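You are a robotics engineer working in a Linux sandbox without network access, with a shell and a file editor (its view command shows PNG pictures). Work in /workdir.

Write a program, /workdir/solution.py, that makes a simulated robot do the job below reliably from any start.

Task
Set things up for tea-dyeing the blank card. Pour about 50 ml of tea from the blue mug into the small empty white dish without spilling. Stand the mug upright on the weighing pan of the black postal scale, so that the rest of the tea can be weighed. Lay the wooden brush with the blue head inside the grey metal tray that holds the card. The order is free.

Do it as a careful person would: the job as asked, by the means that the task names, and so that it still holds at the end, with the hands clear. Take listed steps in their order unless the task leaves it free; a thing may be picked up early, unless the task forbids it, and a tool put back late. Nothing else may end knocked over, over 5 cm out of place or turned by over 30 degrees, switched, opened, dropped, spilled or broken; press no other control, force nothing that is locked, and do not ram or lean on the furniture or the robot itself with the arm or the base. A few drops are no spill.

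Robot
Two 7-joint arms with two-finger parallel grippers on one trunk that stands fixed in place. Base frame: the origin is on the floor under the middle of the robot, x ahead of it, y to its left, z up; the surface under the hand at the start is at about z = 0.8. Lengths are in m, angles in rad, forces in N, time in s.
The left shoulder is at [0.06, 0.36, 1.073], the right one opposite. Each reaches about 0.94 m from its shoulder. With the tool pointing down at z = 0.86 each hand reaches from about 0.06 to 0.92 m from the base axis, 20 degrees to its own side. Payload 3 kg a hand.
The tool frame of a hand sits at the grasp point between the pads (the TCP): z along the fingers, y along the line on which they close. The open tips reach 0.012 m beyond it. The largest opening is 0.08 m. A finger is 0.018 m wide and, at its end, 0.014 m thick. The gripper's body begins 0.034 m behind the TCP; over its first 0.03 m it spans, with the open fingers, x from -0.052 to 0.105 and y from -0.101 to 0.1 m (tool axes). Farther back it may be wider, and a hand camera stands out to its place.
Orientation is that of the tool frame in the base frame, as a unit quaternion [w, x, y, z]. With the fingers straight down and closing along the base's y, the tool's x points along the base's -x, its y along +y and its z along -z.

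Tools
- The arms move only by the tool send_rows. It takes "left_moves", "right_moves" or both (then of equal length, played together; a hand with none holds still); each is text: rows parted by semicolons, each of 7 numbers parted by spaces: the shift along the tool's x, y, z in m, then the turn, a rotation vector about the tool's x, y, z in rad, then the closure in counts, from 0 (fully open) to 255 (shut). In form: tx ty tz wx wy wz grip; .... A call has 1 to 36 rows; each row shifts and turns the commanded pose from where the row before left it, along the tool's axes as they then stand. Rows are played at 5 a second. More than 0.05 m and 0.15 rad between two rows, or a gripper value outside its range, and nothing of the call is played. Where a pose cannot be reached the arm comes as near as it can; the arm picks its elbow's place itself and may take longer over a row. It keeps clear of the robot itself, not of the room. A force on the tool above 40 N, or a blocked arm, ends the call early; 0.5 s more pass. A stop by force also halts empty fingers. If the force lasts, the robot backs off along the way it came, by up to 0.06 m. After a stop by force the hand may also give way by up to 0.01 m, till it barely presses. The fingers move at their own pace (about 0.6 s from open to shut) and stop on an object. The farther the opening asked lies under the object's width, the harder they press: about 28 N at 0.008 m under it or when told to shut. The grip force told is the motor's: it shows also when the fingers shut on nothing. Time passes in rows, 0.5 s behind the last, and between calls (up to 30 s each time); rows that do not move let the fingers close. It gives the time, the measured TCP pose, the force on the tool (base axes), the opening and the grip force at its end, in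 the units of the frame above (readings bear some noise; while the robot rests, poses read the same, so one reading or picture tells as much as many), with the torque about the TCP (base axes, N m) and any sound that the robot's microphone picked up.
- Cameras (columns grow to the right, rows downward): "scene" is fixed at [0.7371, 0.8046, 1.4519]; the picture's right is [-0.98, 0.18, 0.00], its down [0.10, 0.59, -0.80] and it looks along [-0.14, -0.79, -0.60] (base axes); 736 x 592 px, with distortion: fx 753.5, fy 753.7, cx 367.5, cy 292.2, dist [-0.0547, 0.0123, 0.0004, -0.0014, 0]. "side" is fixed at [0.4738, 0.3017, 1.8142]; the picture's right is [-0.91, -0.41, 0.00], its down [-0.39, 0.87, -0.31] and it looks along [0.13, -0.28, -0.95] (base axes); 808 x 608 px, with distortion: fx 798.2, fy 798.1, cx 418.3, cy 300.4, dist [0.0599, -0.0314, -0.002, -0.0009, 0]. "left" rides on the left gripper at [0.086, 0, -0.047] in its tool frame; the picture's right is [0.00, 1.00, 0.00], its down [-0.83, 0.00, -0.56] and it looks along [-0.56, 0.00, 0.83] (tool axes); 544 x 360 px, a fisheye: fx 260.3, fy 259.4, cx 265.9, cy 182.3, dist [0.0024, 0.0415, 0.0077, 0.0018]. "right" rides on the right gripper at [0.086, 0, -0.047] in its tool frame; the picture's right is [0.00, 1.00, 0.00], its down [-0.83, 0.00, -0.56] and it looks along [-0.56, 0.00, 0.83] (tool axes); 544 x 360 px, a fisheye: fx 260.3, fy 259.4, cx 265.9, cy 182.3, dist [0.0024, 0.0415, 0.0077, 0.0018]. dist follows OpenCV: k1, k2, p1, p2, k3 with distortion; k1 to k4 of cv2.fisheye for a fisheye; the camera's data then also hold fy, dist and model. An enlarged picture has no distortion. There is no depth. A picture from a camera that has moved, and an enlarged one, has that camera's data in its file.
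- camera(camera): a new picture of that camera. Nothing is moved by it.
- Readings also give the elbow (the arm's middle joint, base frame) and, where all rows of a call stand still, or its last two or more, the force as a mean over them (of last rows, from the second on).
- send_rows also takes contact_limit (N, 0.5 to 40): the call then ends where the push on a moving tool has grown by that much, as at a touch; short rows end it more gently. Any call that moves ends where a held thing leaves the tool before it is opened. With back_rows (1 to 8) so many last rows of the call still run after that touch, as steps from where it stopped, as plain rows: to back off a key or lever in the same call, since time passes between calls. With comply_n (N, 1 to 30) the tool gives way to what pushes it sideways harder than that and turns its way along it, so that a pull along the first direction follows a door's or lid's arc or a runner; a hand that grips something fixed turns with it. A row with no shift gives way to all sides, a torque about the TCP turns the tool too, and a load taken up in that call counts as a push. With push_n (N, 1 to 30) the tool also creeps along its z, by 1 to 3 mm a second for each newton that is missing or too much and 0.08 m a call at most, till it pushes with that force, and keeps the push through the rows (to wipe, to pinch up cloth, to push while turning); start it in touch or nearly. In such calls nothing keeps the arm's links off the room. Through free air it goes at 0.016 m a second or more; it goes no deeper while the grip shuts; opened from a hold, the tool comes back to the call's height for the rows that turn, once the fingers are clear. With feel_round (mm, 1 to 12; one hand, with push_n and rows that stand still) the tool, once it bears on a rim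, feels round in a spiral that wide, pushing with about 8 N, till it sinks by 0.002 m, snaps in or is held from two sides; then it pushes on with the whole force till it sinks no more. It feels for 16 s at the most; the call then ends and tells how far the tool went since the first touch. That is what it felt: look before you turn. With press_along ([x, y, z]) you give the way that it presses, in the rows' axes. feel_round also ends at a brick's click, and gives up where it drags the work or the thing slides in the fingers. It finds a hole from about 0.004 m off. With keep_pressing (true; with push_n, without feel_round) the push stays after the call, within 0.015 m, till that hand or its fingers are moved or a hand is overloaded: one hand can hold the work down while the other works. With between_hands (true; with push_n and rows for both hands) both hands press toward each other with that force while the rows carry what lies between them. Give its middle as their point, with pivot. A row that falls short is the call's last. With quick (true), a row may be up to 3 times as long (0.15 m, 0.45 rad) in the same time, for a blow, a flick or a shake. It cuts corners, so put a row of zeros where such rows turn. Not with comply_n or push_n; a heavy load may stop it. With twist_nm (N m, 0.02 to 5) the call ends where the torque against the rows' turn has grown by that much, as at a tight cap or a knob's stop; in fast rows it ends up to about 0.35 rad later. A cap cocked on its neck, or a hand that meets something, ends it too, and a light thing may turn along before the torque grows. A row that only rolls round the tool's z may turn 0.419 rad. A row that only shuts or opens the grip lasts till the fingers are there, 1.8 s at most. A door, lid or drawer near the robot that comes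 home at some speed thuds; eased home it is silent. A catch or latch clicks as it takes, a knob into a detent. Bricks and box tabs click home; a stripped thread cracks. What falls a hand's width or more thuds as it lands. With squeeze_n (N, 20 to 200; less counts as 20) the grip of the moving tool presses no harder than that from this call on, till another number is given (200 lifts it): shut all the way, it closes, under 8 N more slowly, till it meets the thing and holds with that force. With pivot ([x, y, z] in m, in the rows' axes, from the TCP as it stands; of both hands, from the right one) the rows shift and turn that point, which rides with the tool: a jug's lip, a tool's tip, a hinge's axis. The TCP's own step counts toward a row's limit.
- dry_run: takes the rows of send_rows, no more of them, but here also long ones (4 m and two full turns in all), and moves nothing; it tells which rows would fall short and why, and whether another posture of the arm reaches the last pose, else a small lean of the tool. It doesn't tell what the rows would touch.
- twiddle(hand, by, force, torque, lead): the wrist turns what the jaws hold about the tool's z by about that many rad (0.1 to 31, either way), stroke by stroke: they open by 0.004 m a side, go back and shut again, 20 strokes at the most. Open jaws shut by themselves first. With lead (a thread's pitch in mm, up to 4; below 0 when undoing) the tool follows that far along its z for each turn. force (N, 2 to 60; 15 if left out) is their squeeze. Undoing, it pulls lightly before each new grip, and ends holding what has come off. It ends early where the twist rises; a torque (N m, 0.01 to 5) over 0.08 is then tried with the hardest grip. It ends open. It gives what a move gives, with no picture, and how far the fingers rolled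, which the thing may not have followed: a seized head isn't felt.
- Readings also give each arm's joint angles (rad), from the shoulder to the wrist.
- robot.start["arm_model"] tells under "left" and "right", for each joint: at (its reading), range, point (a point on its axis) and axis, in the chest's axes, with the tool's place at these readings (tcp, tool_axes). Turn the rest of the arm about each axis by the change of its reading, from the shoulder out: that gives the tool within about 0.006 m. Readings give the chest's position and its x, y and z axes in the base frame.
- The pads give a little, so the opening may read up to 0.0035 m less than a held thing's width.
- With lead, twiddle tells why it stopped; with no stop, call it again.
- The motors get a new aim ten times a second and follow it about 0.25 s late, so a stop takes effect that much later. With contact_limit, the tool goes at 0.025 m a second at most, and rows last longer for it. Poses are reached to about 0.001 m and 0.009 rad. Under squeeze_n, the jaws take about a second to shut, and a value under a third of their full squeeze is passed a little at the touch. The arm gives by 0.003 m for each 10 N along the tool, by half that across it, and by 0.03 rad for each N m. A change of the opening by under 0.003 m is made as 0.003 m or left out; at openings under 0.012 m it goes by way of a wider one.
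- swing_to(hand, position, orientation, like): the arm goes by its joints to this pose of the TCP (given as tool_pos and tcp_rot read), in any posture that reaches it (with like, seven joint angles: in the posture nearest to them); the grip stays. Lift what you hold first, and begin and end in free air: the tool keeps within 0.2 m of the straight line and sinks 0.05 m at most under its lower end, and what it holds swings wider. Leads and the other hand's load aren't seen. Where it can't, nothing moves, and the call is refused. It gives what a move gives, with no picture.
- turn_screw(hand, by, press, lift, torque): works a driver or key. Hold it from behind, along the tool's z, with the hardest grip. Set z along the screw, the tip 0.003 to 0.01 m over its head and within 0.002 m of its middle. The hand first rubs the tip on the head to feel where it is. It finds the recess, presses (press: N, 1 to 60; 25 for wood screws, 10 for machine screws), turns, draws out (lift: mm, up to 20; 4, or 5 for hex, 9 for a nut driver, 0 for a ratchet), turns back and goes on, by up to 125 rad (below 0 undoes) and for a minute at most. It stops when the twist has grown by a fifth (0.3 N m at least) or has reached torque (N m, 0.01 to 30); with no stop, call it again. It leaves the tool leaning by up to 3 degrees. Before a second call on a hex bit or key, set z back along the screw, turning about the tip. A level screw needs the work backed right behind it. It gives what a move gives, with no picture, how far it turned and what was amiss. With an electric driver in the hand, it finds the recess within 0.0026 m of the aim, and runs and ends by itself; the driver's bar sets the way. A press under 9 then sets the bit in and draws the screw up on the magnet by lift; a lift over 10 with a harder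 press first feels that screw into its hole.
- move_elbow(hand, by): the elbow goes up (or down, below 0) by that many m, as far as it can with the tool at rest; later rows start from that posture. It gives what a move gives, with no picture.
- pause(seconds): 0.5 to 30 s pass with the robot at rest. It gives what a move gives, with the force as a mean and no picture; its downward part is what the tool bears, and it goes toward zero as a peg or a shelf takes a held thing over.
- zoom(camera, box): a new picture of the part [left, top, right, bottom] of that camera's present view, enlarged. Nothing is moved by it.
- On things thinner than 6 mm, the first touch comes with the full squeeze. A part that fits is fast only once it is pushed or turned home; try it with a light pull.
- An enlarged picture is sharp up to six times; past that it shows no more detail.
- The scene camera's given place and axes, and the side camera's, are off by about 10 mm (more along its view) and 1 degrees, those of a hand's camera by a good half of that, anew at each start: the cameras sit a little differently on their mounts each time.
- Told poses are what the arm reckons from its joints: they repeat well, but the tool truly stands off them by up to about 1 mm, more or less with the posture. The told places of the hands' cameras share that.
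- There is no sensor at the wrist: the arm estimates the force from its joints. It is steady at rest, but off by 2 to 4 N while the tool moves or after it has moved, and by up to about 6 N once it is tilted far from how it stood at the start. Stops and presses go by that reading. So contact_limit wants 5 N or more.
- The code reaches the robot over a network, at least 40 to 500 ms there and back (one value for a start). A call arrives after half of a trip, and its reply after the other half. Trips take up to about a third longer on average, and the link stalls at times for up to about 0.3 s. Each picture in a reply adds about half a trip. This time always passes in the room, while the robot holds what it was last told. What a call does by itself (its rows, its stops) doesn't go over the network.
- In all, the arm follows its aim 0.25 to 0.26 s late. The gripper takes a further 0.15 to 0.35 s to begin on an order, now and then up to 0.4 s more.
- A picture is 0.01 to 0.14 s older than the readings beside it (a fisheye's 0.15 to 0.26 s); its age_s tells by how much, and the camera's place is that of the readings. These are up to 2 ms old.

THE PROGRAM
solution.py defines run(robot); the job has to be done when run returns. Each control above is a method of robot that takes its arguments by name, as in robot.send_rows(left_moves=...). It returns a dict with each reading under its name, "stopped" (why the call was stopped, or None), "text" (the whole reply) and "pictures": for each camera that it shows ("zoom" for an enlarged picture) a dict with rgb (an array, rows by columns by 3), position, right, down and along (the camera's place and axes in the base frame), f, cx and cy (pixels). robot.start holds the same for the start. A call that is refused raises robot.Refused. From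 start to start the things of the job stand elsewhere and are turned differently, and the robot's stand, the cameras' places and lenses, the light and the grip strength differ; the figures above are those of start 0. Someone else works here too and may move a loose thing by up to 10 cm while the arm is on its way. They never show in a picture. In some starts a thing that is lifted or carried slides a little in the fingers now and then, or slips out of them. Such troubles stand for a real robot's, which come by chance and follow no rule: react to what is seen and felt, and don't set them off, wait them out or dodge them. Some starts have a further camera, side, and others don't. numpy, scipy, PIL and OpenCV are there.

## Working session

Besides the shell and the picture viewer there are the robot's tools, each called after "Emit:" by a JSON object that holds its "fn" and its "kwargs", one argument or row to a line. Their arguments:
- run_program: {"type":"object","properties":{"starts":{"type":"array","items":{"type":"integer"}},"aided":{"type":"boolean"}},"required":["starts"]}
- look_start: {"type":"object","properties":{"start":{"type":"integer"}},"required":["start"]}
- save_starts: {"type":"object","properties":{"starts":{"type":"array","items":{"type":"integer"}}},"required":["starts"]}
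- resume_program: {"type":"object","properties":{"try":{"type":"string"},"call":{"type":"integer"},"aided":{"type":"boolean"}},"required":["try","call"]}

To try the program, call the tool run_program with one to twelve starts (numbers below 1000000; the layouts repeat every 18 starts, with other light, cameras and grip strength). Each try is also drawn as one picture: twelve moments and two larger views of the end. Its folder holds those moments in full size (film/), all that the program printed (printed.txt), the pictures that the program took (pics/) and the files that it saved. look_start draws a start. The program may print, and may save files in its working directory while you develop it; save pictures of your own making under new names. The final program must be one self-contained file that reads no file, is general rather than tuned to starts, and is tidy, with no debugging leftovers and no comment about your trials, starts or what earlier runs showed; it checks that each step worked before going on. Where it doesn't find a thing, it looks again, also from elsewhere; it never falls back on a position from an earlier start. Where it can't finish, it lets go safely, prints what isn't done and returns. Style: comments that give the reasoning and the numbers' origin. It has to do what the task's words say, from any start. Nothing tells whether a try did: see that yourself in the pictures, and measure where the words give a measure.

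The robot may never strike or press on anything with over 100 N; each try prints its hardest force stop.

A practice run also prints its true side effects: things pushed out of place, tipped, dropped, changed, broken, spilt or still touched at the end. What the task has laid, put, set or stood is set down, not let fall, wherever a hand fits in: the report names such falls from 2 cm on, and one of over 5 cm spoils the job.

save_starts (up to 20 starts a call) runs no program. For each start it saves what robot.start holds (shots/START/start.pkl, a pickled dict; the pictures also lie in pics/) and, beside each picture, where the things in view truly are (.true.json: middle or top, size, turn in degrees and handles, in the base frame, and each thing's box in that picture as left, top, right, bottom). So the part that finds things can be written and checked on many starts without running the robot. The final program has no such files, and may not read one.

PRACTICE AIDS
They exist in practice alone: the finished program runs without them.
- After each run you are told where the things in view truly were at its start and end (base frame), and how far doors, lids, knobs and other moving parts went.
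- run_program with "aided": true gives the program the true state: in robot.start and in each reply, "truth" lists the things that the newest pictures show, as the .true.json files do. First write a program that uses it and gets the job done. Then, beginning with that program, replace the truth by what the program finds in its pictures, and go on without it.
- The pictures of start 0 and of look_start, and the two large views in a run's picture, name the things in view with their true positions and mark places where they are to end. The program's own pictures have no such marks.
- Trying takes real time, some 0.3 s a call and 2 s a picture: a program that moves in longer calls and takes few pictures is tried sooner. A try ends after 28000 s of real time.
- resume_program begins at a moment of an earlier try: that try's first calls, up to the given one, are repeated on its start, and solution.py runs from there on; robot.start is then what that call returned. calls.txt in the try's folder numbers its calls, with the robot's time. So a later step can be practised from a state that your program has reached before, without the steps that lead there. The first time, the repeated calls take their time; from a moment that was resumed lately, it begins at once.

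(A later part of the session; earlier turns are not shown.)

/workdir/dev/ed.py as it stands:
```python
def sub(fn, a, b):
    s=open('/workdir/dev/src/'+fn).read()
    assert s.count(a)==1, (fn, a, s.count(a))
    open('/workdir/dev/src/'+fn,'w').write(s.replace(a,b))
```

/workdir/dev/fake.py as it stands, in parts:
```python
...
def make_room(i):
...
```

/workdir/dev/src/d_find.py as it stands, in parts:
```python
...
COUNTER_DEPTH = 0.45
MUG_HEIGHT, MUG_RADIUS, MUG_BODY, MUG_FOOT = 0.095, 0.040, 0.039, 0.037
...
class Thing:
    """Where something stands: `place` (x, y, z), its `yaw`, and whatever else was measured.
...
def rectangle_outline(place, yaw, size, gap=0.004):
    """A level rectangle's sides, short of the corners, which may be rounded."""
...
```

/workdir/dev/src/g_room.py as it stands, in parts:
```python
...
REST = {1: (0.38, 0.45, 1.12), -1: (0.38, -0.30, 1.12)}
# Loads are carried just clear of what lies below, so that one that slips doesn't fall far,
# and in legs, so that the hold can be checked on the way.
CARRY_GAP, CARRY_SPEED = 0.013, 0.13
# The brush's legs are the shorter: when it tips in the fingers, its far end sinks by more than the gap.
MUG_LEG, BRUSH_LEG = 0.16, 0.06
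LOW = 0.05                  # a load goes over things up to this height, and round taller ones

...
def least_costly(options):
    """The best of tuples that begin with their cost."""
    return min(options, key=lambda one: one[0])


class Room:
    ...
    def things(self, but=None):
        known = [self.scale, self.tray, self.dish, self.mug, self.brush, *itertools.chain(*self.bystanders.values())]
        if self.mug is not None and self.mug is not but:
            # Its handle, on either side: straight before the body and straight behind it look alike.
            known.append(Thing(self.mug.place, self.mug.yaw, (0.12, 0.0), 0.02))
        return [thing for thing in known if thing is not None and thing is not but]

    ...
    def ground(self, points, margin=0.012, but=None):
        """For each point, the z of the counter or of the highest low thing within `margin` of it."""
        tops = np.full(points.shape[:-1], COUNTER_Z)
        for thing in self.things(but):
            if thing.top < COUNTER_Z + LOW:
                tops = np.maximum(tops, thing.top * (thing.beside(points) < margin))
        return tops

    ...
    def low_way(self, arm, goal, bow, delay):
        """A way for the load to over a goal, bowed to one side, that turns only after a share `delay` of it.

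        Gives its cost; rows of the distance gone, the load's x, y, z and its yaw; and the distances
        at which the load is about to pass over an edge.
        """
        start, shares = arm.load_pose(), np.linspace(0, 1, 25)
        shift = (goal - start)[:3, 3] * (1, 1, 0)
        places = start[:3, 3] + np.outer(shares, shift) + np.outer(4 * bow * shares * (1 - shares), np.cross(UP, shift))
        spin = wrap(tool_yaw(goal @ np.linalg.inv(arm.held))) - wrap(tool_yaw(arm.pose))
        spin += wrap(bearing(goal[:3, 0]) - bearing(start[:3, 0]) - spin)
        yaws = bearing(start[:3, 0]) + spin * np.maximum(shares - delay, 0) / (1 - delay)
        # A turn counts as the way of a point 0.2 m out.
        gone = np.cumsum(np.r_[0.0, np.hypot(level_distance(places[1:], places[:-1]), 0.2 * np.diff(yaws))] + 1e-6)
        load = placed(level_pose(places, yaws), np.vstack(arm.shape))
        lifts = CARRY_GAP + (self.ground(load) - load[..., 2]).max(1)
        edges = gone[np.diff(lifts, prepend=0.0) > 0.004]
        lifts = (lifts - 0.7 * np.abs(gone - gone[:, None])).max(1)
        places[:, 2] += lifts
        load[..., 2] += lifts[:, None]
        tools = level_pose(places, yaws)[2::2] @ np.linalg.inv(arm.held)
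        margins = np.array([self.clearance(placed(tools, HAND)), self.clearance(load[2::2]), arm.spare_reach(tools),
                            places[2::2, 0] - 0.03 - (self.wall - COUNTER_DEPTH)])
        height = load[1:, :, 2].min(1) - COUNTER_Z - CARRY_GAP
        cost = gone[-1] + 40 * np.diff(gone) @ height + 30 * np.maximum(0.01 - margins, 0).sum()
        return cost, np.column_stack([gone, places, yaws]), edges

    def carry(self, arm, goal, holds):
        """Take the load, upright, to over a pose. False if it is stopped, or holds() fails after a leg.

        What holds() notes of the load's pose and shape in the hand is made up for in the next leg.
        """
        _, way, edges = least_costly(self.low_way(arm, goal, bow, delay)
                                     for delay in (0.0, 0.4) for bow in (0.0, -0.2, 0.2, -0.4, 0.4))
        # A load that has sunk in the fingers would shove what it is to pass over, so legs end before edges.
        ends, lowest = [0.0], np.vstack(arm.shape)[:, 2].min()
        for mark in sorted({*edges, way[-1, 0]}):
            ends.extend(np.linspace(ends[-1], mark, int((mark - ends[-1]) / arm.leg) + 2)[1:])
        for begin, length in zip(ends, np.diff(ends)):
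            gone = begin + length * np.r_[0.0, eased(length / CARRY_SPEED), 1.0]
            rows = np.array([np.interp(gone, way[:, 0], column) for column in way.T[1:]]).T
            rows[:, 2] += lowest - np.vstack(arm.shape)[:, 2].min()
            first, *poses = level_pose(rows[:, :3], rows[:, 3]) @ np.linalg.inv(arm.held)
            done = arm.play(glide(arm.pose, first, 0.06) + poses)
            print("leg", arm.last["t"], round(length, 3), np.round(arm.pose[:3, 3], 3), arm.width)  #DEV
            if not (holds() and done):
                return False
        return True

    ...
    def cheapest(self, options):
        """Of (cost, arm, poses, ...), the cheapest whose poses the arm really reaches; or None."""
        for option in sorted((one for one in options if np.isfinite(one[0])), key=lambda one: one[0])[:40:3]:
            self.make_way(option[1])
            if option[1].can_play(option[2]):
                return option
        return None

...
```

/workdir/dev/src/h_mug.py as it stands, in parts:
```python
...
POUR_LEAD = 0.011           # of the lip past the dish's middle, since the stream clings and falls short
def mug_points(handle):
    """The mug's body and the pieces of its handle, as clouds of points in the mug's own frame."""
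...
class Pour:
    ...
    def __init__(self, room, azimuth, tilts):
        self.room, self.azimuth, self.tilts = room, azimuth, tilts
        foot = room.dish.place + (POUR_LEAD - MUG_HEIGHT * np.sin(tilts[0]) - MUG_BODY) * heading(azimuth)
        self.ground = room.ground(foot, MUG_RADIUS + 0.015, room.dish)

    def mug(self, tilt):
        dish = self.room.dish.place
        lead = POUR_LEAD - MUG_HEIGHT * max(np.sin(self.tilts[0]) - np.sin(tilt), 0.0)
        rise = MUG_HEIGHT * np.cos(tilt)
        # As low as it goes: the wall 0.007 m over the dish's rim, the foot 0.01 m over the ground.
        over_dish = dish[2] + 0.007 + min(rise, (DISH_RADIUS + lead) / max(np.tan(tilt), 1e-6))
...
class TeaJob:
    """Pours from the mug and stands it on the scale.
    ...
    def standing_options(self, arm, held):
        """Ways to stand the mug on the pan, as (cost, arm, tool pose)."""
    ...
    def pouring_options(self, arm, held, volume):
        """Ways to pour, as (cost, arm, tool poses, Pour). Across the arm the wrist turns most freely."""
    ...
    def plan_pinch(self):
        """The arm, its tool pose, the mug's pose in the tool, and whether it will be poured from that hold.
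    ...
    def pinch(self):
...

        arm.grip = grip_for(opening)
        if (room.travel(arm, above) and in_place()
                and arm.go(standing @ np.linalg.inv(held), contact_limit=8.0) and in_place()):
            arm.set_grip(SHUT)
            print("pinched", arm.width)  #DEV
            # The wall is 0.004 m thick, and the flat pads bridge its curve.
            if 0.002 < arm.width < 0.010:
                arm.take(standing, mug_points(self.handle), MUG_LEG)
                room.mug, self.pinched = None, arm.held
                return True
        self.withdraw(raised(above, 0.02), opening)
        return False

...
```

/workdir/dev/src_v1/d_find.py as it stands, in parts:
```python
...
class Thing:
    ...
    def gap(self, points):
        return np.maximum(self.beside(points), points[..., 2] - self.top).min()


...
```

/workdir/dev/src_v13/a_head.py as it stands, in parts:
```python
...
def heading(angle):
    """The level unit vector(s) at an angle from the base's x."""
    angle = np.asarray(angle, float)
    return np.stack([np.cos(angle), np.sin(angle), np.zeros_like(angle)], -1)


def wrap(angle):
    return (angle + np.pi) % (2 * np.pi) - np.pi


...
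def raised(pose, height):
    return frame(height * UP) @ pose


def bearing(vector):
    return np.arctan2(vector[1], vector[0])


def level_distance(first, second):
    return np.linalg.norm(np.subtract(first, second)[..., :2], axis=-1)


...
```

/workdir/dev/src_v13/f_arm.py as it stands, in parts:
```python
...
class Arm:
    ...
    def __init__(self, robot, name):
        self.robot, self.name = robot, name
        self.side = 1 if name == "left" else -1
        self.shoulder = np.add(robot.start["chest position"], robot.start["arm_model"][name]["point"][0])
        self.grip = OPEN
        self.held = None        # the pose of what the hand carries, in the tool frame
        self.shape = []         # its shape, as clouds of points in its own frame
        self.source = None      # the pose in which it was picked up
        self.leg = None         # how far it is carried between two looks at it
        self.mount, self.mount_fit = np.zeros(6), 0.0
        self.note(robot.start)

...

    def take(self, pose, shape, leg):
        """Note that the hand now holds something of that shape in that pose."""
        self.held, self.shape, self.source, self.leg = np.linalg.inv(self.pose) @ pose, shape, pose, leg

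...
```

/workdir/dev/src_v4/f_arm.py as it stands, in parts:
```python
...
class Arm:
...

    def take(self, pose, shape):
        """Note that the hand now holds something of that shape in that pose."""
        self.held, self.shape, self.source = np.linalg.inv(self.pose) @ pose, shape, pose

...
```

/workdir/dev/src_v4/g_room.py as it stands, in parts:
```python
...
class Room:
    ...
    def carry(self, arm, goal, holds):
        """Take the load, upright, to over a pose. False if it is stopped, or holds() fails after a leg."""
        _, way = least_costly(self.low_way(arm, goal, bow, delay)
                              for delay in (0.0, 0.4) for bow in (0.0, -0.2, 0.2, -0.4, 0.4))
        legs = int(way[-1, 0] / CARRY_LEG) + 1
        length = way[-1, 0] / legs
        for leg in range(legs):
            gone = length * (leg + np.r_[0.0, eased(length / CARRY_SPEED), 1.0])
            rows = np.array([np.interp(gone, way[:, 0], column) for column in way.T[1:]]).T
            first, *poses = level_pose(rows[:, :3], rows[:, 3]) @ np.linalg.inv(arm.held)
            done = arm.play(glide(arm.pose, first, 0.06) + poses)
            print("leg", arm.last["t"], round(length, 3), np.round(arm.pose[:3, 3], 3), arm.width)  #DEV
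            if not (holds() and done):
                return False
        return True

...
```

```bash
cd /workdir/dev; cat src/i_brush.py
```

```text
# ------------------------------------------------------------------ the brush

TRAY_FLOOR = 0.002
HANDLE_WIDTH = 0.02
# The brush in its own frame: origin on top of its middle, x toward the head.
BRUSH = np.vstack([box_points((first, -width / 2, -BRUSH_THICKNESS), (last, width / 2, top), 0.03)
                   for first, last, width, top in ((BRUSH_TAIL, BRUSH_NECK, HANDLE_WIDTH, 0.0),
                                                   (BRUSH_NECK, BRUSH_TIP, BRUSH_WIDTH, 0.003))])
# The brush can tip between the pads, and a low end would drag the tray along by its rim. So it is
# carried as if it hung 0.009 m lower than it does.
SAGGING_BRUSH = BRUSH - 0.009 * UP
# Where along the brush the fingers may take it, and what that costs: the middle of the handle is
# best; the head is for when nothing else can be got at.
GRIP_SPOTS = {-0.07: 0.18, -0.04: 0.09, -0.015: 0.015, 0.005: 0.045, 0.025: 0.1, 0.056: 0.9, 0.085: 1.5}


def gripped_width(along):
    """The most that the brush measures across, under pads that are 0.018 m wide."""
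    return BRUSH_WIDTH if along > BRUSH_NECK else 2 * np.interp(along + 0.009, *BRUSH_HANDLE.T)


class BrushJob:
    """Lays the brush in the tray, taking it by the handle and carrying it low."""

    def __init__(self, room):
        self.room = room
        self.arm = None
        self.view = None        # the last picture of the held brush
        self.fumbles = 0        # grasps that have failed since the brush was last held or slid

    def room_in_tray(self, lying):
        """The least distance from the brush to the outside of the tray's rim."""
        return -self.room.tray.beside(placed(lying, BRUSH)).max()

    def how_it_lies(self, arm, view):
        """The pose of the brush that this view has just shown.

        After a slip it may rest on something, such as the tray's rim. Where that could be, a second
        view from beside the first tells how high it lies.
        """
        room, brush = self.room, self.room.brush
        if self.room_in_tray(brush.pose()) > 0.012 or room.clearance(placed(brush.pose(), BRUSH), brush) > 0.006:
            return brush.pose()
        options = []
        for aside in (-0.12, 0.12, -0.08, 0.08):
            pose = frame(aside * heading(brush.yaw + np.pi / 2)) @ arm.pose
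            cost = (pose[0, 3] - 10 * abs(aside) + penalty(arm.spare_reach(pose), 0.005, 0.03)
                    + penalty(room.room_round(arm, pose), 0.012, 0.035))
            options.append((cost, arm, [pose]))
        best = room.cheapest(options)
        if best is None or not room.travel(arm, best[2][0]):
            return brush.pose()
        second = arm.look()
        survey = Survey([second], brush)
        again = find_brush(survey, room.on_counter(survey, brush))
        if again is None or level_distance(again.place, brush.place) > 0.035:
            return brush.pose()
        lying = brush_in_space((view, second), (brush, again))
        print("space", np.round(lying[:3, 3], 4), round(np.degrees(bearing(lying[:3, 0]))), "ends", np.round((placed(lying, [(BRUSH_TAIL, 0, 0), (BRUSH_TIP, 0, 0)])[:, 2] - 0.808) * 1000))  #DEV
        brush.place, brush.yaw, brush.top = lying[:3, 3].copy(), bearing(lying[:3, 0]), placed(lying, BRUSH)[:, 2].max()
        return lying

    def laying_options(self, arm, held):
        """Ways to lay the brush, as (cost, arm, tool pose). Aslant, it has the most room all round."""
        tray, options, tool = self.room.tray, [], np.linalg.inv(held)
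        middle = (*tray.place[:2], COUNTER_Z + TRAY_FLOOR + BRUSH_THICKNESS)
        for yaw in tray.yaw + np.radians([half + skew for half in (0, 180) for skew in (-35, -25, -12, 0, 12, 25, 35)]):
            lying = level_pose(middle, yaw)
            pose = lying @ tool
            cost = (penalty(self.room_in_tray(lying), 0.012, 0.024) + 0.3 * abs(tool_yaw(pose))
                    + penalty(spare_turn(pose), 0.0, 0.3) + penalty(arm.spare_reach(pose), 0.01, 0.03))
            if np.isfinite(cost):
                cost += penalty(self.room.clearance(placed(pose, HAND), self.room.brush), 0.003, 0.015)
            options.append((cost, arm, [pose]))
        return options

    def finger_room(self, grasp, opening):
        """The least gap round the fingers. They may both be outside the tray, above its rim, or inside it."""
        room, fingers = self.room, placed(grasp, finger_points(opening))
        return max(room.clearance(fingers, room.brush), -0.006 - room.tray.beside(fingers).max())

    def plan_grasp(self, lying):
        """The arm, its tool pose and opening, and the brush's pose in the tool once the fingers shut; or None.

        Where the wall or the reach forbids gripping square across the handle, the fingers come
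        down a little askew and swing the brush into line as they shut.
        """
        room, brush, options = self.room, self.room.brush, []
        in_tray = room.tray.beside(brush.place) < 0
        head = Thing(placed(lying, [(BRUSH_NECK + BRUSH_TIP) / 2, 0, 0]), brush.yaw, (BRUSH_HEAD, BRUSH_WIDTH))
        for arm, flip, along, pitch in itertools.product(room.arms, (0, np.pi), GRIP_SPOTS, (0, 0.1, 0.2, 0.3, 0.4)):
            # The fingertips' lowest corner is level with the handle's underside.
            tcp = (along, 0.0, 0.0125 * np.cos(pitch) + 0.009 * np.sin(pitch) - BRUSH_THICKNESS)
            held, laying = np.linalg.inv(tool_pose(tcp, flip, pitch)), None
            for skew in np.radians([0, -10, 10, -20, 20]):
                grasp = lying @ tool_pose(tcp, flip + skew, pitch)
                cost = (level_distance(arm.pose[:3, 3], brush.place) + abs(skew) + 0.5 * pitch + GRIP_SPOTS[along]
                        + 0.1 * abs(tool_yaw(grasp)) + penalty(spare_turn(grasp), 0.0, 0.3)
                        + penalty(arm.spare_reach(raised(grasp, 0.08)), 0.003, 0.02))
                if not np.isfinite(cost):
                    continue
                width = (gripped_width(along) + 0.018 * abs(np.sin(skew))) / np.cos(skew)
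                # A finger comes down 0.013 m off the handle, or else midway between it and what lies beside it.
                margin = min(0.013, (self.finger_room(grasp, width + 0.026) + 0.013) / 2)
                opening, hand = width + 2 * margin, placed(grasp, HAND)
                cost += penalty(margin, 0.002, 0.011) + penalty(hand[:, 2].min() - COUNTER_Z, 0.008, 0.012)
                if not np.isfinite(cost):
                    continue
                laying = laying or least_costly(self.laying_options(arm, held))
                cost += laying[0] + penalty(room.clearance(hand, brush), 0.003, 0.02)
                cost += penalty(self.finger_room(grasp, opening), 0.001, 0.008)
                if along < BRUSH_NECK:
                    cost += penalty(head.gaps(placed(grasp, finger_points(opening))).min(), 0.005, 0.008)
                if skew and not in_tray:
                    cost += penalty(room.clearance(placed(grasp @ held, BRUSH), brush), 0.002, 0.01)
                options.append((cost, arm, [raised(grasp, 0.08), grasp, *laying[2]], opening, held))
        best = room.cheapest(options)
        if best is None:
            return None
        print("grasp", best[1].name, round(best[0], 2), np.round(best[2][1][:3, 3], 3), "yaw", round(np.degrees(tool_yaw(best[2][1]))), "pitch", round(np.arccos(min(1, -best[2][1][2, 2])), 2), round(best[3], 3), "along", np.round(np.linalg.inv(best[4])[0, 3], 3))  #DEV
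        return best[1], best[2][1], best[3], best[4]

    def slide_worth(self, lying, shift, along):
        """The room for a hand `along` the shifted brush, less a little for the way; -inf if the way is barred."""
        room, brush, points = self.room, self.room.brush, placed(lying, BRUSH)
        way = room.clearance(points + np.linspace(0, shift, 6)[:, None], brush)
        if way.min() < min(way[0], 0.006) - 0.002 or points[:, 0].min() + shift[0] < room.wall - COUNTER_DEPTH + 0.03:
            return -np.inf
        square = tool_pose(placed(lying, (along, 0.0, 0.0)) + shift, wrap(2 * brush.yaw) / 2, 0.0)
        hand = placed(square, np.vstack([HAND, finger_points(0.045)]))
        return min(room.clearance(hand, brush), 0.015) - 0.05 * np.linalg.norm(shift)

    def sliding_option(self, arm, touch, shift, press, cost, body):
        poses = np.array([touch, frame(shift / 2) @ touch, frame(shift) @ touch])
        cost += (0.2 * abs(tool_yaw(touch)) + penalty(spare_turn(touch), 0.0, 0.3)
                 + penalty(arm.spare_reach(poses).min(), 0.005, 0.03)
                 + penalty(self.room.clearance(placed(poses, body), self.room.brush).min(), 0.001, 0.02))
        return cost, arm, [raised(touch, 0.04), *poses], press

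    def pushing_options(self, lying):
        """Ways to push the brush along by an end, with the fingertips 0.002 m over the counter."""
        brush, body, options = self.room.brush, np.vstack([HAND, finger_points(0.0)]), []
        for end, far in itertools.product((1, -1), (0.05, 0.08, 0.11)):
            shift = -end * far * heading(brush.yaw)
            worth = self.slide_worth(lying, shift, -0.05)
            tcp = (*placed(lying, (end * (BRUSH_TIP + 0.022), 0.0, 0.0))[:2], COUNTER_Z + 0.0125)
            for arm, quarter in itertools.product(self.room.arms, range(4) if worth > 0.002 else []):
                touch = tool_pose(tcp, brush.yaw + quarter * np.pi / 2, 0.0)
                options.append(self.sliding_option(arm, touch, shift - end * 0.01 * heading(brush.yaw), -0.002,
                                                   -100 * worth, body))
        return options

    def drawing_options(self, lying):
        """Ways to draw the brush along under the fingertips.

        The arm's give makes 5 to 10 N of pressing 0.0035 m; the rubber pads then hold better than the
        counter. They would jam if they went away from the shoulder or the way they lean, and are least
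        apt to when they trail behind the hand.
        """
        shifts = [far * heading(angle) for far in (0.03, 0.06, 0.09) for angle in np.radians(np.arange(0, 360, 20))]
        worths = np.array([self.slide_worth(lying, shift, 0.0) for shift in shifts])
        # The fingers slip more easily on the head, but its side stands further off a wall.
        spots = {(along, 0.0, 0.0): 3 * abs(along) for along in (-0.09, -0.065, -0.035, 0.0, 0.025)}
        spots.update({(0.052, aside, 0.003): 1.5 for aside in (-0.01, 0.01)})
        options = []
        for arm in self.room.arms:
            inward = np.where(shifts @ (lying[:3, 3] - arm.shoulder) <= 0, worths, -np.inf)
            shift, worth = shifts[inward.argmax()], inward.max()
            for spot, yaw, pitch in itertools.product(spots, np.radians(np.arange(-80, 81, 20)),
                                                      (0.0, 0.1, 0.25, 0.4, 0.55)):
                if pitch * (shift @ heading(yaw)) <= 0:
                    # Leaning fingers bear with their lower edge, which is 0.009 m off the middle.
                    touch = tool_pose(placed(lying, spot), yaw, pitch) @ frame((-0.009 if pitch else 0.0, 0.0, -0.0125))
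                    cost = abs(pitch - 0.25) + spots[spot] - 100 * worth
                    options.append(self.sliding_option(arm, touch, shift, 0.0035, cost, HAND))
        return options

    def in_place(self, arm, lying):
        """Whether the hand, from just above, sees the brush where it lay. If not, it is looked for."""
        if shows_brush(arm.look(), lying) or "brush" in self.room.hard_to_see:
            return True
        arm.grip = OPEN
        self.room.look_for_missed(arm, "brush", 0.19)
        return False

    def slide_clear(self, lying):
        """Slide the brush, with the shut fingertips, to where a hand has room round it.

        Pushing it by an end is surest; where that gains nothing, as beside the wall, it is drawn by its top.
        """
        room = self.room
        best = room.cheapest(self.pushing_options(lying)) or room.cheapest(self.drawing_options(lying))
        if best is None:
            raise Trouble("neither hand can take hold of the brush")
        _, arm, (above, touch, _, end), press = best
        arm.grip, shift = SHUT, (end - touch)[:3, 3]
        print("slide", arm.name, round(best[0], 2), press, np.round(shift, 3), np.round(touch[:3, 3], 3), "yaw", round(np.degrees(tool_yaw(touch))), "pitch", round(np.arccos(min(1, -touch[2, 2])), 2))  #DEV
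        if not (room.travel(arm, above) and self.in_place(arm, lying)):
            return
        if arm.go(raised(touch, 0.016), contact_limit=8.0) and arm.feel_down(0.023):
            pressed = raised(arm.pose, -press)
            arm.play([pressed, pressed] + glide(pressed, frame(shift) @ pressed, 0.025), contact_limit=22.0)
            print("slid", np.round(arm.pose[:3, 3] - touch[:3, 3], 4), arm.last[arm.name + "_wrist_force"])  #DEV
            room.brush.place += shift
        arm.go(raised(arm.pose, 0.05), speed=0.1)
        arm.set_grip(OPEN)

    def in_fingers(self):
        return self.arm.width > 0.005

    def holding(self):
        """Whether the brush is still in the fingers. If it has tipped between them, that is noted in its shape."""
        arm = self.arm
        if self.in_fingers():
            self.view = arm.look()
            seen = held_brush(self.view, arm.load_pose(), arm.pose[:3, 3], True)
            arm.shape = [placed(np.linalg.inv(arm.load_pose()) @ seen, BRUSH), SAGGING_BRUSH]
            print("  hangs", arm.last["t"], np.round(DEVOPT["fit"][0][:3] * 1000), np.round(np.degrees(DEVOPT["fit"][0][4:])), round(DEVOPT["fit"][1], 2), round((arm.shape[0][:, 2].min() + BRUSH_THICKNESS) * 1000), arm.width)  #DEV
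        return self.in_fingers()

    def straddle(self, grasp, opening):
        """Lower the open fingers beside the handle. False if they meet something too high up.

        The handle is only 0.007 m thick, so the fingertips feel for the top that it lies on. Where
        it lies higher they stop a little under it, and above the tray's rim if that is between them.
        """
        arm, tray, reach = self.arm, self.room.tray, opening / 2 + 0.014
        # A finger may just catch an edge, since places are known to about 0.003 m: then try to either side.
        beside = [grasp @ frame((0.0, aside, 0.0)) for aside in (-0.0035, 0.0035)]
        for pose in [grasp, *sorted(beside, key=lambda one: -self.finger_room(one, opening))]:
            tips = placed(pose, box_points((-0.009, -reach, 0.0125), (0.009, reach, 0.0125), 0.01))
            across_rim = tips[:, 2].min() > tray.top and tray.beside(tips).min() < 0 < tray.beside(tips).max() + 0.004
            further = min(0.006, tips[:, 2].min() - tray.top - 0.001) if across_rim else 0.006
            if arm.go(raised(pose, 0.008), contact_limit=8.0):
                arm.feel_down(0.008 + further)
                # Up by a hair, touch or no touch: fingertips that rest on the top jam as they shut.
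                arm.go(raised(arm.pose, 0.001))
            print("touch", np.round(arm.pose[:3, 3] - grasp[:3, 3], 4), round(further, 4), arm.last[arm.name + "_wrist_force"])  #DEV
            if arm.pose[2, 3] < grasp[2, 3] + 0.006:
                return True
            arm.go(raised(arm.pose, 0.015), speed=0.1)
        return False

    def push_over(self):
        """Tip a brush that stands on its edge between the fingers onto its face, toward the side with more room."""
        room, arm = self.room, self.arm
        # The fingertips meet the handle's upper half, and pass over the brush once it lies flat.
        start = raised(arm.pose, COUNTER_Z + 0.028 - arm.pose[2, 3])
        points = np.vstack([placed(start, HAND), placed(room.brush.pose(), BRUSH)])
        shift = max((aside * heading(tool_yaw(start) + np.pi / 2) for aside in (-0.03, 0.03)),
                    key=lambda one: room.clearance(points + one, room.brush))
        arm.set_grip(grip_for(0.04))
        if arm.go(start):
            arm.go(frame(shift) @ start, contact_limit=8.0)
        print("pushover", np.round(shift, 3), arm.width)  #DEV

    def pick_up(self):
        """True once the brush is in the hand, a little above where it lay."""
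        room = self.room
        nearest = min(room.arms, key=lambda one: level_distance(one.shoulder, room.brush.place))
        view = room.find_again(nearest, "brush", 0.19)
        if view is None:
            return False
        lying = self.how_it_lies(nearest, view)
        # A grasp that has failed twice won't work a third time where the brush lies now.
        plan = self.plan_grasp(lying) if self.fumbles < 2 else None
        if plan is None:
            self.fumbles = 0
            self.slide_clear(lying)
            return False
        arm, grasp, opening, held = plan
        self.arm, arm.grip = arm, grip_for(opening)
        if not (room.travel(arm, raised(grasp, 0.04)) and self.in_place(arm, lying)):
            return False
        if self.straddle(grasp, opening):
            arm.set_grip(SHUT)
            print("shut", arm.width)  #DEV
            # The handle is 0.015 m wide or more; narrower than 0.0125 m, the brush is on its edge.
            if self.in_fingers() and arm.width < 0.0125:
                self.push_over()
            elif self.in_fingers() and arm.width < gripped_width(np.linalg.inv(held)[0, 3]) + 0.007:
                arm.take(held_brush(arm.look(), arm.pose @ held, arm.pose[:3, 3], False), [SAGGING_BRUSH], BRUSH_LEG)
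                print("  lies", np.round(DEVOPT["fit"][0][:3] * 1000, 1), np.round(np.degrees(DEVOPT["fit"][0][5]), 1), round(DEVOPT["fit"][1], 2))  #DEV
                room.brush, self.fumbles = None, 0
                return arm.go(raised(arm.pose, CARRY_GAP), speed=0.05) and self.in_fingers()
        self.fumbles += 1
        arm.set_grip(grip_for(opening))
        arm.go(raised(arm.pose, 0.08))
        arm.set_grip(OPEN)
        return False

    def take_to_tray(self):
        """Carry the brush to over the tray. False if it has to be put down elsewhere first."""
        room, arm = self.room, self.arm
        best = room.cheapest(self.laying_options(arm, arm.held))
        if best is None or not room.carry(arm, best[2][0] @ arm.held, self.holding):
            return False
        if still_there(self.view, room.tray) or "tray" in room.hard_to_see:
            return True
        self.let_go(room.tray)
        room.look_for_missed(arm, "tray", 0.27)
        return False

    def lay_down(self):
        """Feel for what lies under the brush, and let go."""
        room, arm = self.room, self.arm
        if self.in_fingers():
            arm.feel_down(0.07)
        print("lay", np.round(arm.pose[:3, 3], 4), arm.width, arm.last[arm.name + "_wrist_force"])  #DEV
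        lying, arm.held = arm.load_pose(), None
        room.brush = Thing((*lying[:2, 3], COUNTER_Z + BRUSH_THICKNESS), bearing(lying[:3, 0]),
                           (BRUSH_LENGTH, BRUSH_WIDTH))
        # Off the card by a hair first, or the opening fingers would drag it.
        arm.go(raised(arm.pose, 0.001))
        arm.set_grip(grip_for(arm.width + 0.018))
        arm.go(raised(arm.pose, 0.06), speed=0.1)
        arm.set_grip(OPEN)

    def let_go(self, missed=None):
        if self.arm is not None and self.arm.held is not None:
            self.room.carry_aside(self.arm, self.holding, missed)
            self.lay_down()

    def look_into_tray(self):
        room = self.room
        view, brush = room.find_again(self.arm, "tray", 0.27), None
        if view is not None:
            survey = Survey([view], room.brush)
            brush = find_brush(survey, room.on_counter(survey))
        if brush is None:
            room.survey("brush", "tray")
        else:
            room.brush = brush
            if not self.undone():
                self.how_it_lies(self.arm, view)
        print("laid", np.round(room.brush.place, 4), round(np.degrees(room.brush.yaw)), round(self.room_in_tray(room.brush.pose()), 4))  #DEV

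    def undone(self):
        """What is left to do, by what was last seen. The tray's rim is 0.002 m thick."""
        room = self.room
        laid = room.brush and room.tray and self.room_in_tray(room.brush.pose()) > 0.002
        return [] if laid else ["the brush is not in the tray"]

    def do(self):
        room = self.room
        if room.brush is None or room.tray is None:
            room.survey("brush", "tray")
        for _ in range(8):
            if self.arm is not None and room.tray.beside(room.brush.place) < BRUSH_LENGTH / 2:
                self.look_into_tray()
                if not self.undone():
                    return
            if self.pick_up() and self.take_to_tray():
                self.lay_down()
            self.let_go()
```

```bash
cd /workdir/dev; cat > /tmp/e.py <<'E'
import sys; sys.path.insert(0,'/workdir/dev')
from ed import sub
sub('f_arm.py','''        self.leg = None         # how far it is carried between two looks at it
''','')
sub('f_arm.py','def take(self, pose, shape, leg):','def take(self, pose, shape):')
sub('f_arm.py','self.held, self.shape, self.source, self.leg = np.linalg.inv(self.pose) @ pose, shape, pose, leg','self.held, self.shape, self.source = np.linalg.inv(self.pose) @ pose, shape, pose')
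sub('g_room.py','''# Loads are carried just clear of what lies below, so that one that slips doesn't fall far,
# and in legs, so that the hold can be checked on the way.
CARRY_GAP, CARRY_SPEED = 0.013, 0.13
# The brush's legs are the shorter: when it tips in the fingers, its far end sinks by more than the gap.
MUG_LEG, BRUSH_LEG = 0.16, 0.06
''','''# Loads are carried just clear of what lies below, so that one that slips doesn't fall far, and in
# short legs with a look at the hold after each, so that one that has sunk doesn't drag anything far.
CARRY_GAP, CARRY_LEG, CARRY_SPEED = 0.013, 0.06, 0.13
''')
sub('g_room.py','/ arm.leg)','/ CARRY_LEG)')
sub('h_mug.py',', MUG_LEG)',')')
sub('i_brush.py',', BRUSH_LEG)',')')
E
python3 /tmp/e.py
cat > t34.py <<'E'
from fake import *
import lib
lib.print=lambda *a,**k: None
def routes(i):
    room,T=make_room(i)
    m=T['mug']; yaw=np.radians(m['yaw']); c=np.array(m['centre']); 
    room.mug=Thing((*(c-0.018*heading(yaw))[:2],0.895),yaw,radius=MUG_RADIUS)
    job=TeaJob(room); job.volume=180
    arm,grasp,held,pouring=job.plan_pinch()
    standing=grasp@held; job.handle=wrap(yaw-bearing(standing[:3,0])); arm.pose=grasp; arm.take(standing,mug_points(job.handle)); room.mug=None
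    arm.pose=raised(grasp,CARRY_GAP); out=[]
    goals=[room.cheapest(job.pouring_options(arm,arm.held,180))[3].mug(0.0)] if pouring else []
    goals.append(room.cheapest(job.standing_options(arm,arm.held))[2][0]@arm.held)
    for goal in goals:
        opts=[(*room.low_way(arm,goal,bow,delay),bow) for delay in (0.0,0.4) for bow in BOWS]
        cost,way,edges,bow=least_costly(opts); out.append((way,bow))
        arm.pose=goal@np.linalg.inv(arm.held)
    return room,out
BOWS=eval(sys.argv[1]); ims=[]
for i in range(18):
    room,out=routes(i)
    im=np.full((300,330,3),255,np.uint8); px=lambda p: np.rint(np.stack([(0.42-np.asarray(p)[...,1])*450,(0.98-np.asarray(p)[...,0])*450],-1)).astype(np.int32)
    for t in room.things():
        if t.radius: cv2.circle(im,px(t.place).tolist(),int(t.radius*450),(0,0,0) if t is not room.dish else (0,120,255),1)
        else: cv2.polylines(im,[px(rectangle_outline(t.place,t.yaw,t.size)[0])],True,(0,0,0))
    for x in (room.wall,room.wall-COUNTER_DEPTH): cv2.polylines(im,[px([(x,1),(x,-1)])],False,(150,150,150))
    txt=''
    for (way,bow),c in zip(out,((255,0,0),(0,160,0))):
        cv2.polylines(im,[px(way[:,1:3])],False,c,1); cv2.circle(im,px(way[0,1:3]).tolist(),18,c)
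        over=(level_distance(way[:,1:3],room.dish.place[:2])<0.082); txt+=' %.2f L%.2f d%.2f'%(bow,way[-1,0],np.diff(way[:,0])@over[1:])
    cv2.putText(im,str(i)+txt,(2,295),0,0.4,(0,0,0)); ims.append(im); P(i,txt)
cv2.imwrite('m.png',np.vstack([np.hstack(ims[k:k+6]) for k in (0,6,12)]))
E
python3 t34.py "(0,-0.2,0.2,-0.4,0.4)"
```

```text
0  0.00 L0.33 d0.12 0.00 L0.32 d0.17
1  0.00 L0.32 d0.05 0.00 L0.25 d0.17
2  0.20 L0.31 d0.04 0.00 L0.25 d0.14
3  0.20 L0.28 d0.00 0.00 L0.25 d0.17
4  -0.20 L0.52 d0.11 0.00 L0.13 d0.00
5  0.00 L0.35 d0.16 0.00 L0.14 d0.00
6  0.20 L0.40 d0.00 0.00 L0.24 d0.16
7  0.20 L0.35 d0.00 0.00 L0.25 d0.17
8  0.20 L0.35 d0.02 0.00 L0.25 d0.17
9  0.20 L0.35 d0.00 0.00 L0.25 d0.17
10  0.20 L0.37 d0.00 0.00 L0.25 d0.17
11  0.00 L0.30 d0.11 0.00 L0.24 d0.17
12  0.20 L0.41 d0.00 0.00 L0.25 d0.17
13  0.20 L0.40 d0.00 0.00 L0.25 d0.17
14  0.00 L0.36 d0.14 0.00 L0.24 d0.16
15  0.20 L0.35 d0.00 0.00 L0.24 d0.17
16  0.20 L0.38 d0.00 0.00 L0.25 d0.17
17  0.00 L0.38 d0.16 0.00 L0.13 d0.00
```

View /workdir/dev/m.png

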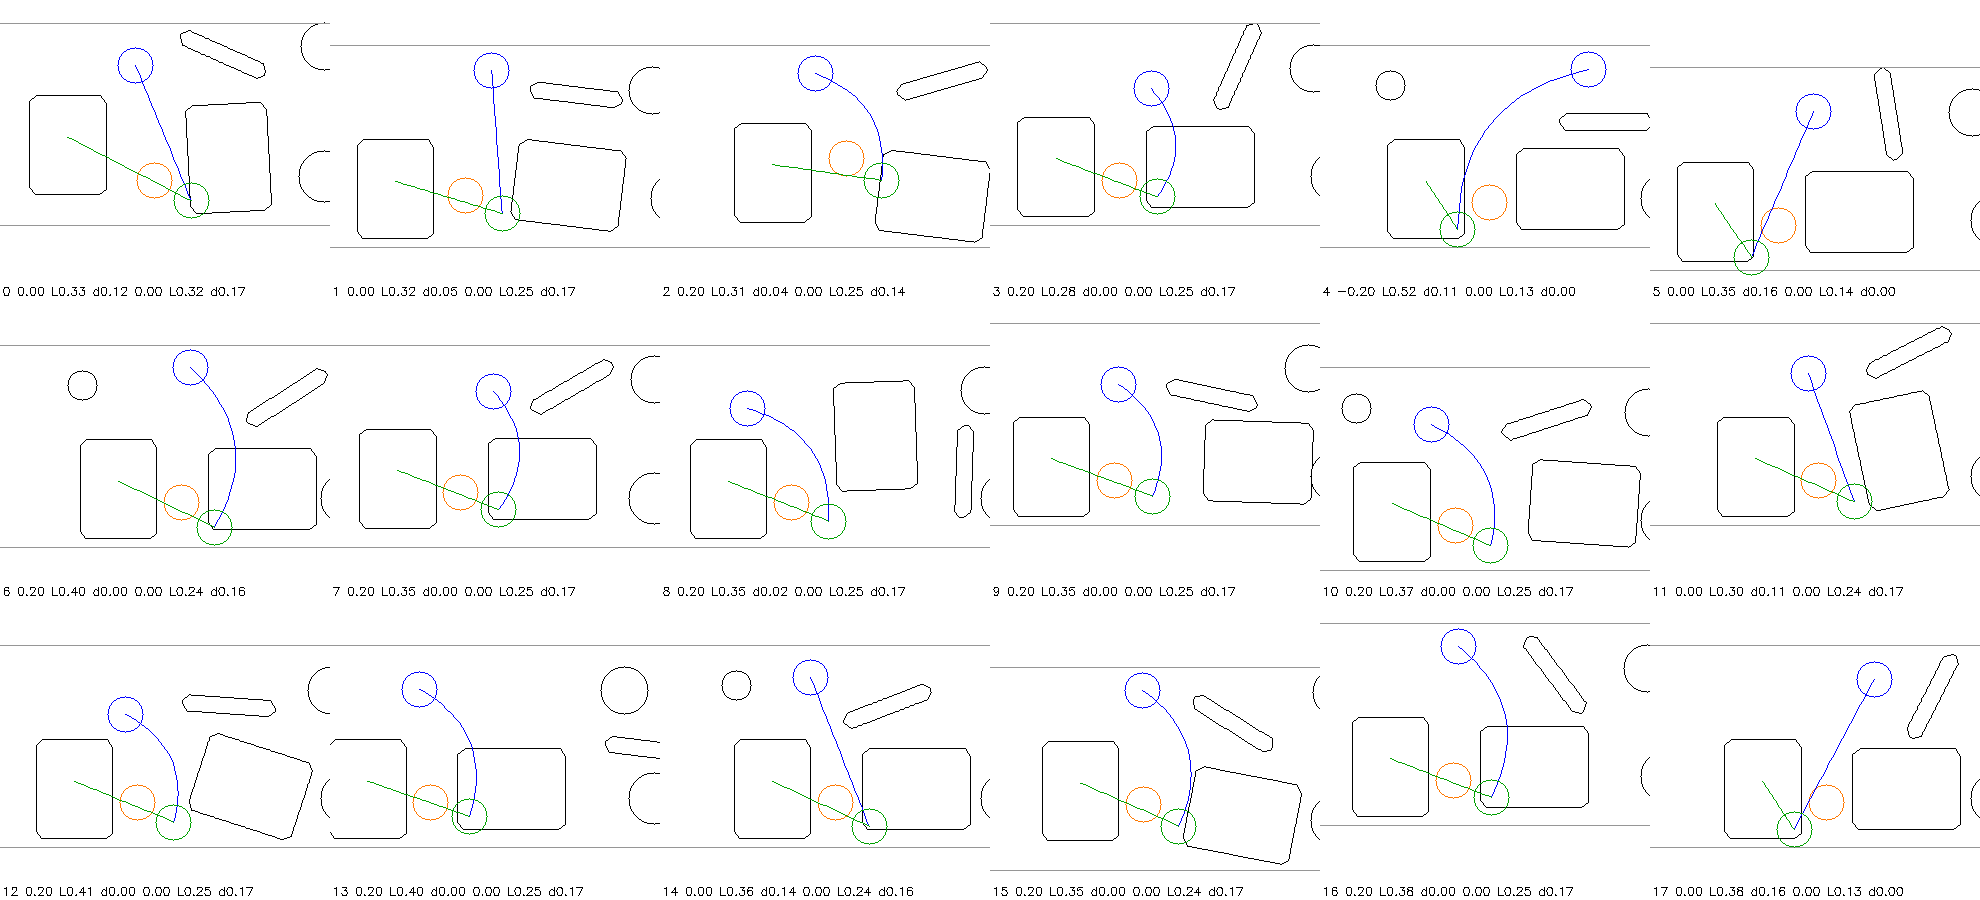

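```bash
cd /workdir/dev; cat > /tmp/e.py <<'E'
import sys; sys.path.insert(0,'/workdir/dev')
from ed import sub
sub('g_room.py','''        cost = gone[-1] + 40 * np.diff(gone) @ height + 30 * np.maximum(0.01 - margins, 0).sum()
''','''        # A slip over the dish would be far worse than over the tray's rim, which is half as high.
        cost = gone[-1] + np.diff(gone) @ (height / 0.018) ** 3 + 30 * np.maximum(0.01 - margins, 0).sum()
''')
sub('g_room.py','''        _, way, edges = least_costly(self.low_way(arm, goal, bow, delay)
                                     for delay in (0.0, 0.4) for bow in (0.0, -0.2, 0.2, -0.4, 0.4))
''','''        _, way, edges = least_costly(self.low_way(arm, goal, bow, delay) for delay in (0.0, 0.4)
                                     for bow in (0.0, -0.15, 0.15, -0.3, 0.3, -0.5, 0.5))
''')
sub('h_mug.py','''        foot = room.dish.place + (POUR_LEAD - MUG_HEIGHT * np.sin(tilts[0]) - MUG_BODY) * heading(azimuth)
        self.ground = room.ground(foot, MUG_RADIUS + 0.015, room.dish)

    def mug(self, tilt):
        dish = self.room.dish.place
        lead = POUR_LEAD - MUG_HEIGHT * max(np.sin(self.tilts[0]) - np.sin(tilt), 0.0)
        rise = MUG_HEIGHT * np.cos(tilt)
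''','''        foot = room.dish.place + (self.lead(0.0) - MUG_BODY) * heading(azimuth)
        self.ground = room.ground(foot, MUG_RADIUS + 0.015, room.dish)

    def lead(self, tilt):
        """How far the lip is past the dish's middle. Upright, the mug stands back so that it can hang low."""
        return POUR_LEAD - 1.25 * MUG_HEIGHT * max(np.sin(self.tilts[0]) - np.sin(tilt), 0.0)

    def mug(self, tilt):
        dish, lead, rise = self.room.dish.place, self.lead(tilt), MUG_HEIGHT * np.cos(tilt)
''')
E
python3 /tmp/e.py; time python3 t34.py "(0.0, -0.15, 0.15, -0.3, 0.3, -0.5, 0.5)"
```

```text
0  0.15 L0.36 d0.00 -0.50 L0.48 d0.00
1  0.15 L0.35 d0.00 -0.50 L0.39 d0.00
2  0.30 L0.35 d0.00 0.30 L0.31 d0.00
3  0.15 L0.28 d0.00 -0.50 L0.38 d0.00
4  -0.30 L0.59 d0.00 0.00 L0.13 d0.00
5  -0.30 L0.44 d0.00 0.00 L0.15 d0.00
6  0.15 L0.39 d0.00 -0.50 L0.38 d0.00
7  0.15 L0.35 d0.00 -0.50 L0.38 d0.00
8  0.30 L0.40 d0.00 -0.50 L0.38 d0.00
9  0.15 L0.35 d0.00 -0.50 L0.38 d0.00
10  0.30 L0.42 d0.00 -0.50 L0.38 d0.00
11  0.15 L0.33 d0.00 -0.50 L0.38 d0.00
12  0.15 L0.41 d0.00 -0.50 L0.38 d0.00
13  0.15 L0.39 d0.00 -0.50 L0.38 d0.00
14  0.30 L0.45 d0.00 -0.50 L0.38 d0.00
15  0.15 L0.35 d0.00 -0.50 L0.38 d0.00
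16  0.15 L0.37 d0.00 -0.50 L0.38 d0.00
17  -0.30 L0.47 d0.00 0.00 L0.13 d0.00
real	0m19.710s
user	0m19.452s
sys	0m0.274s
```

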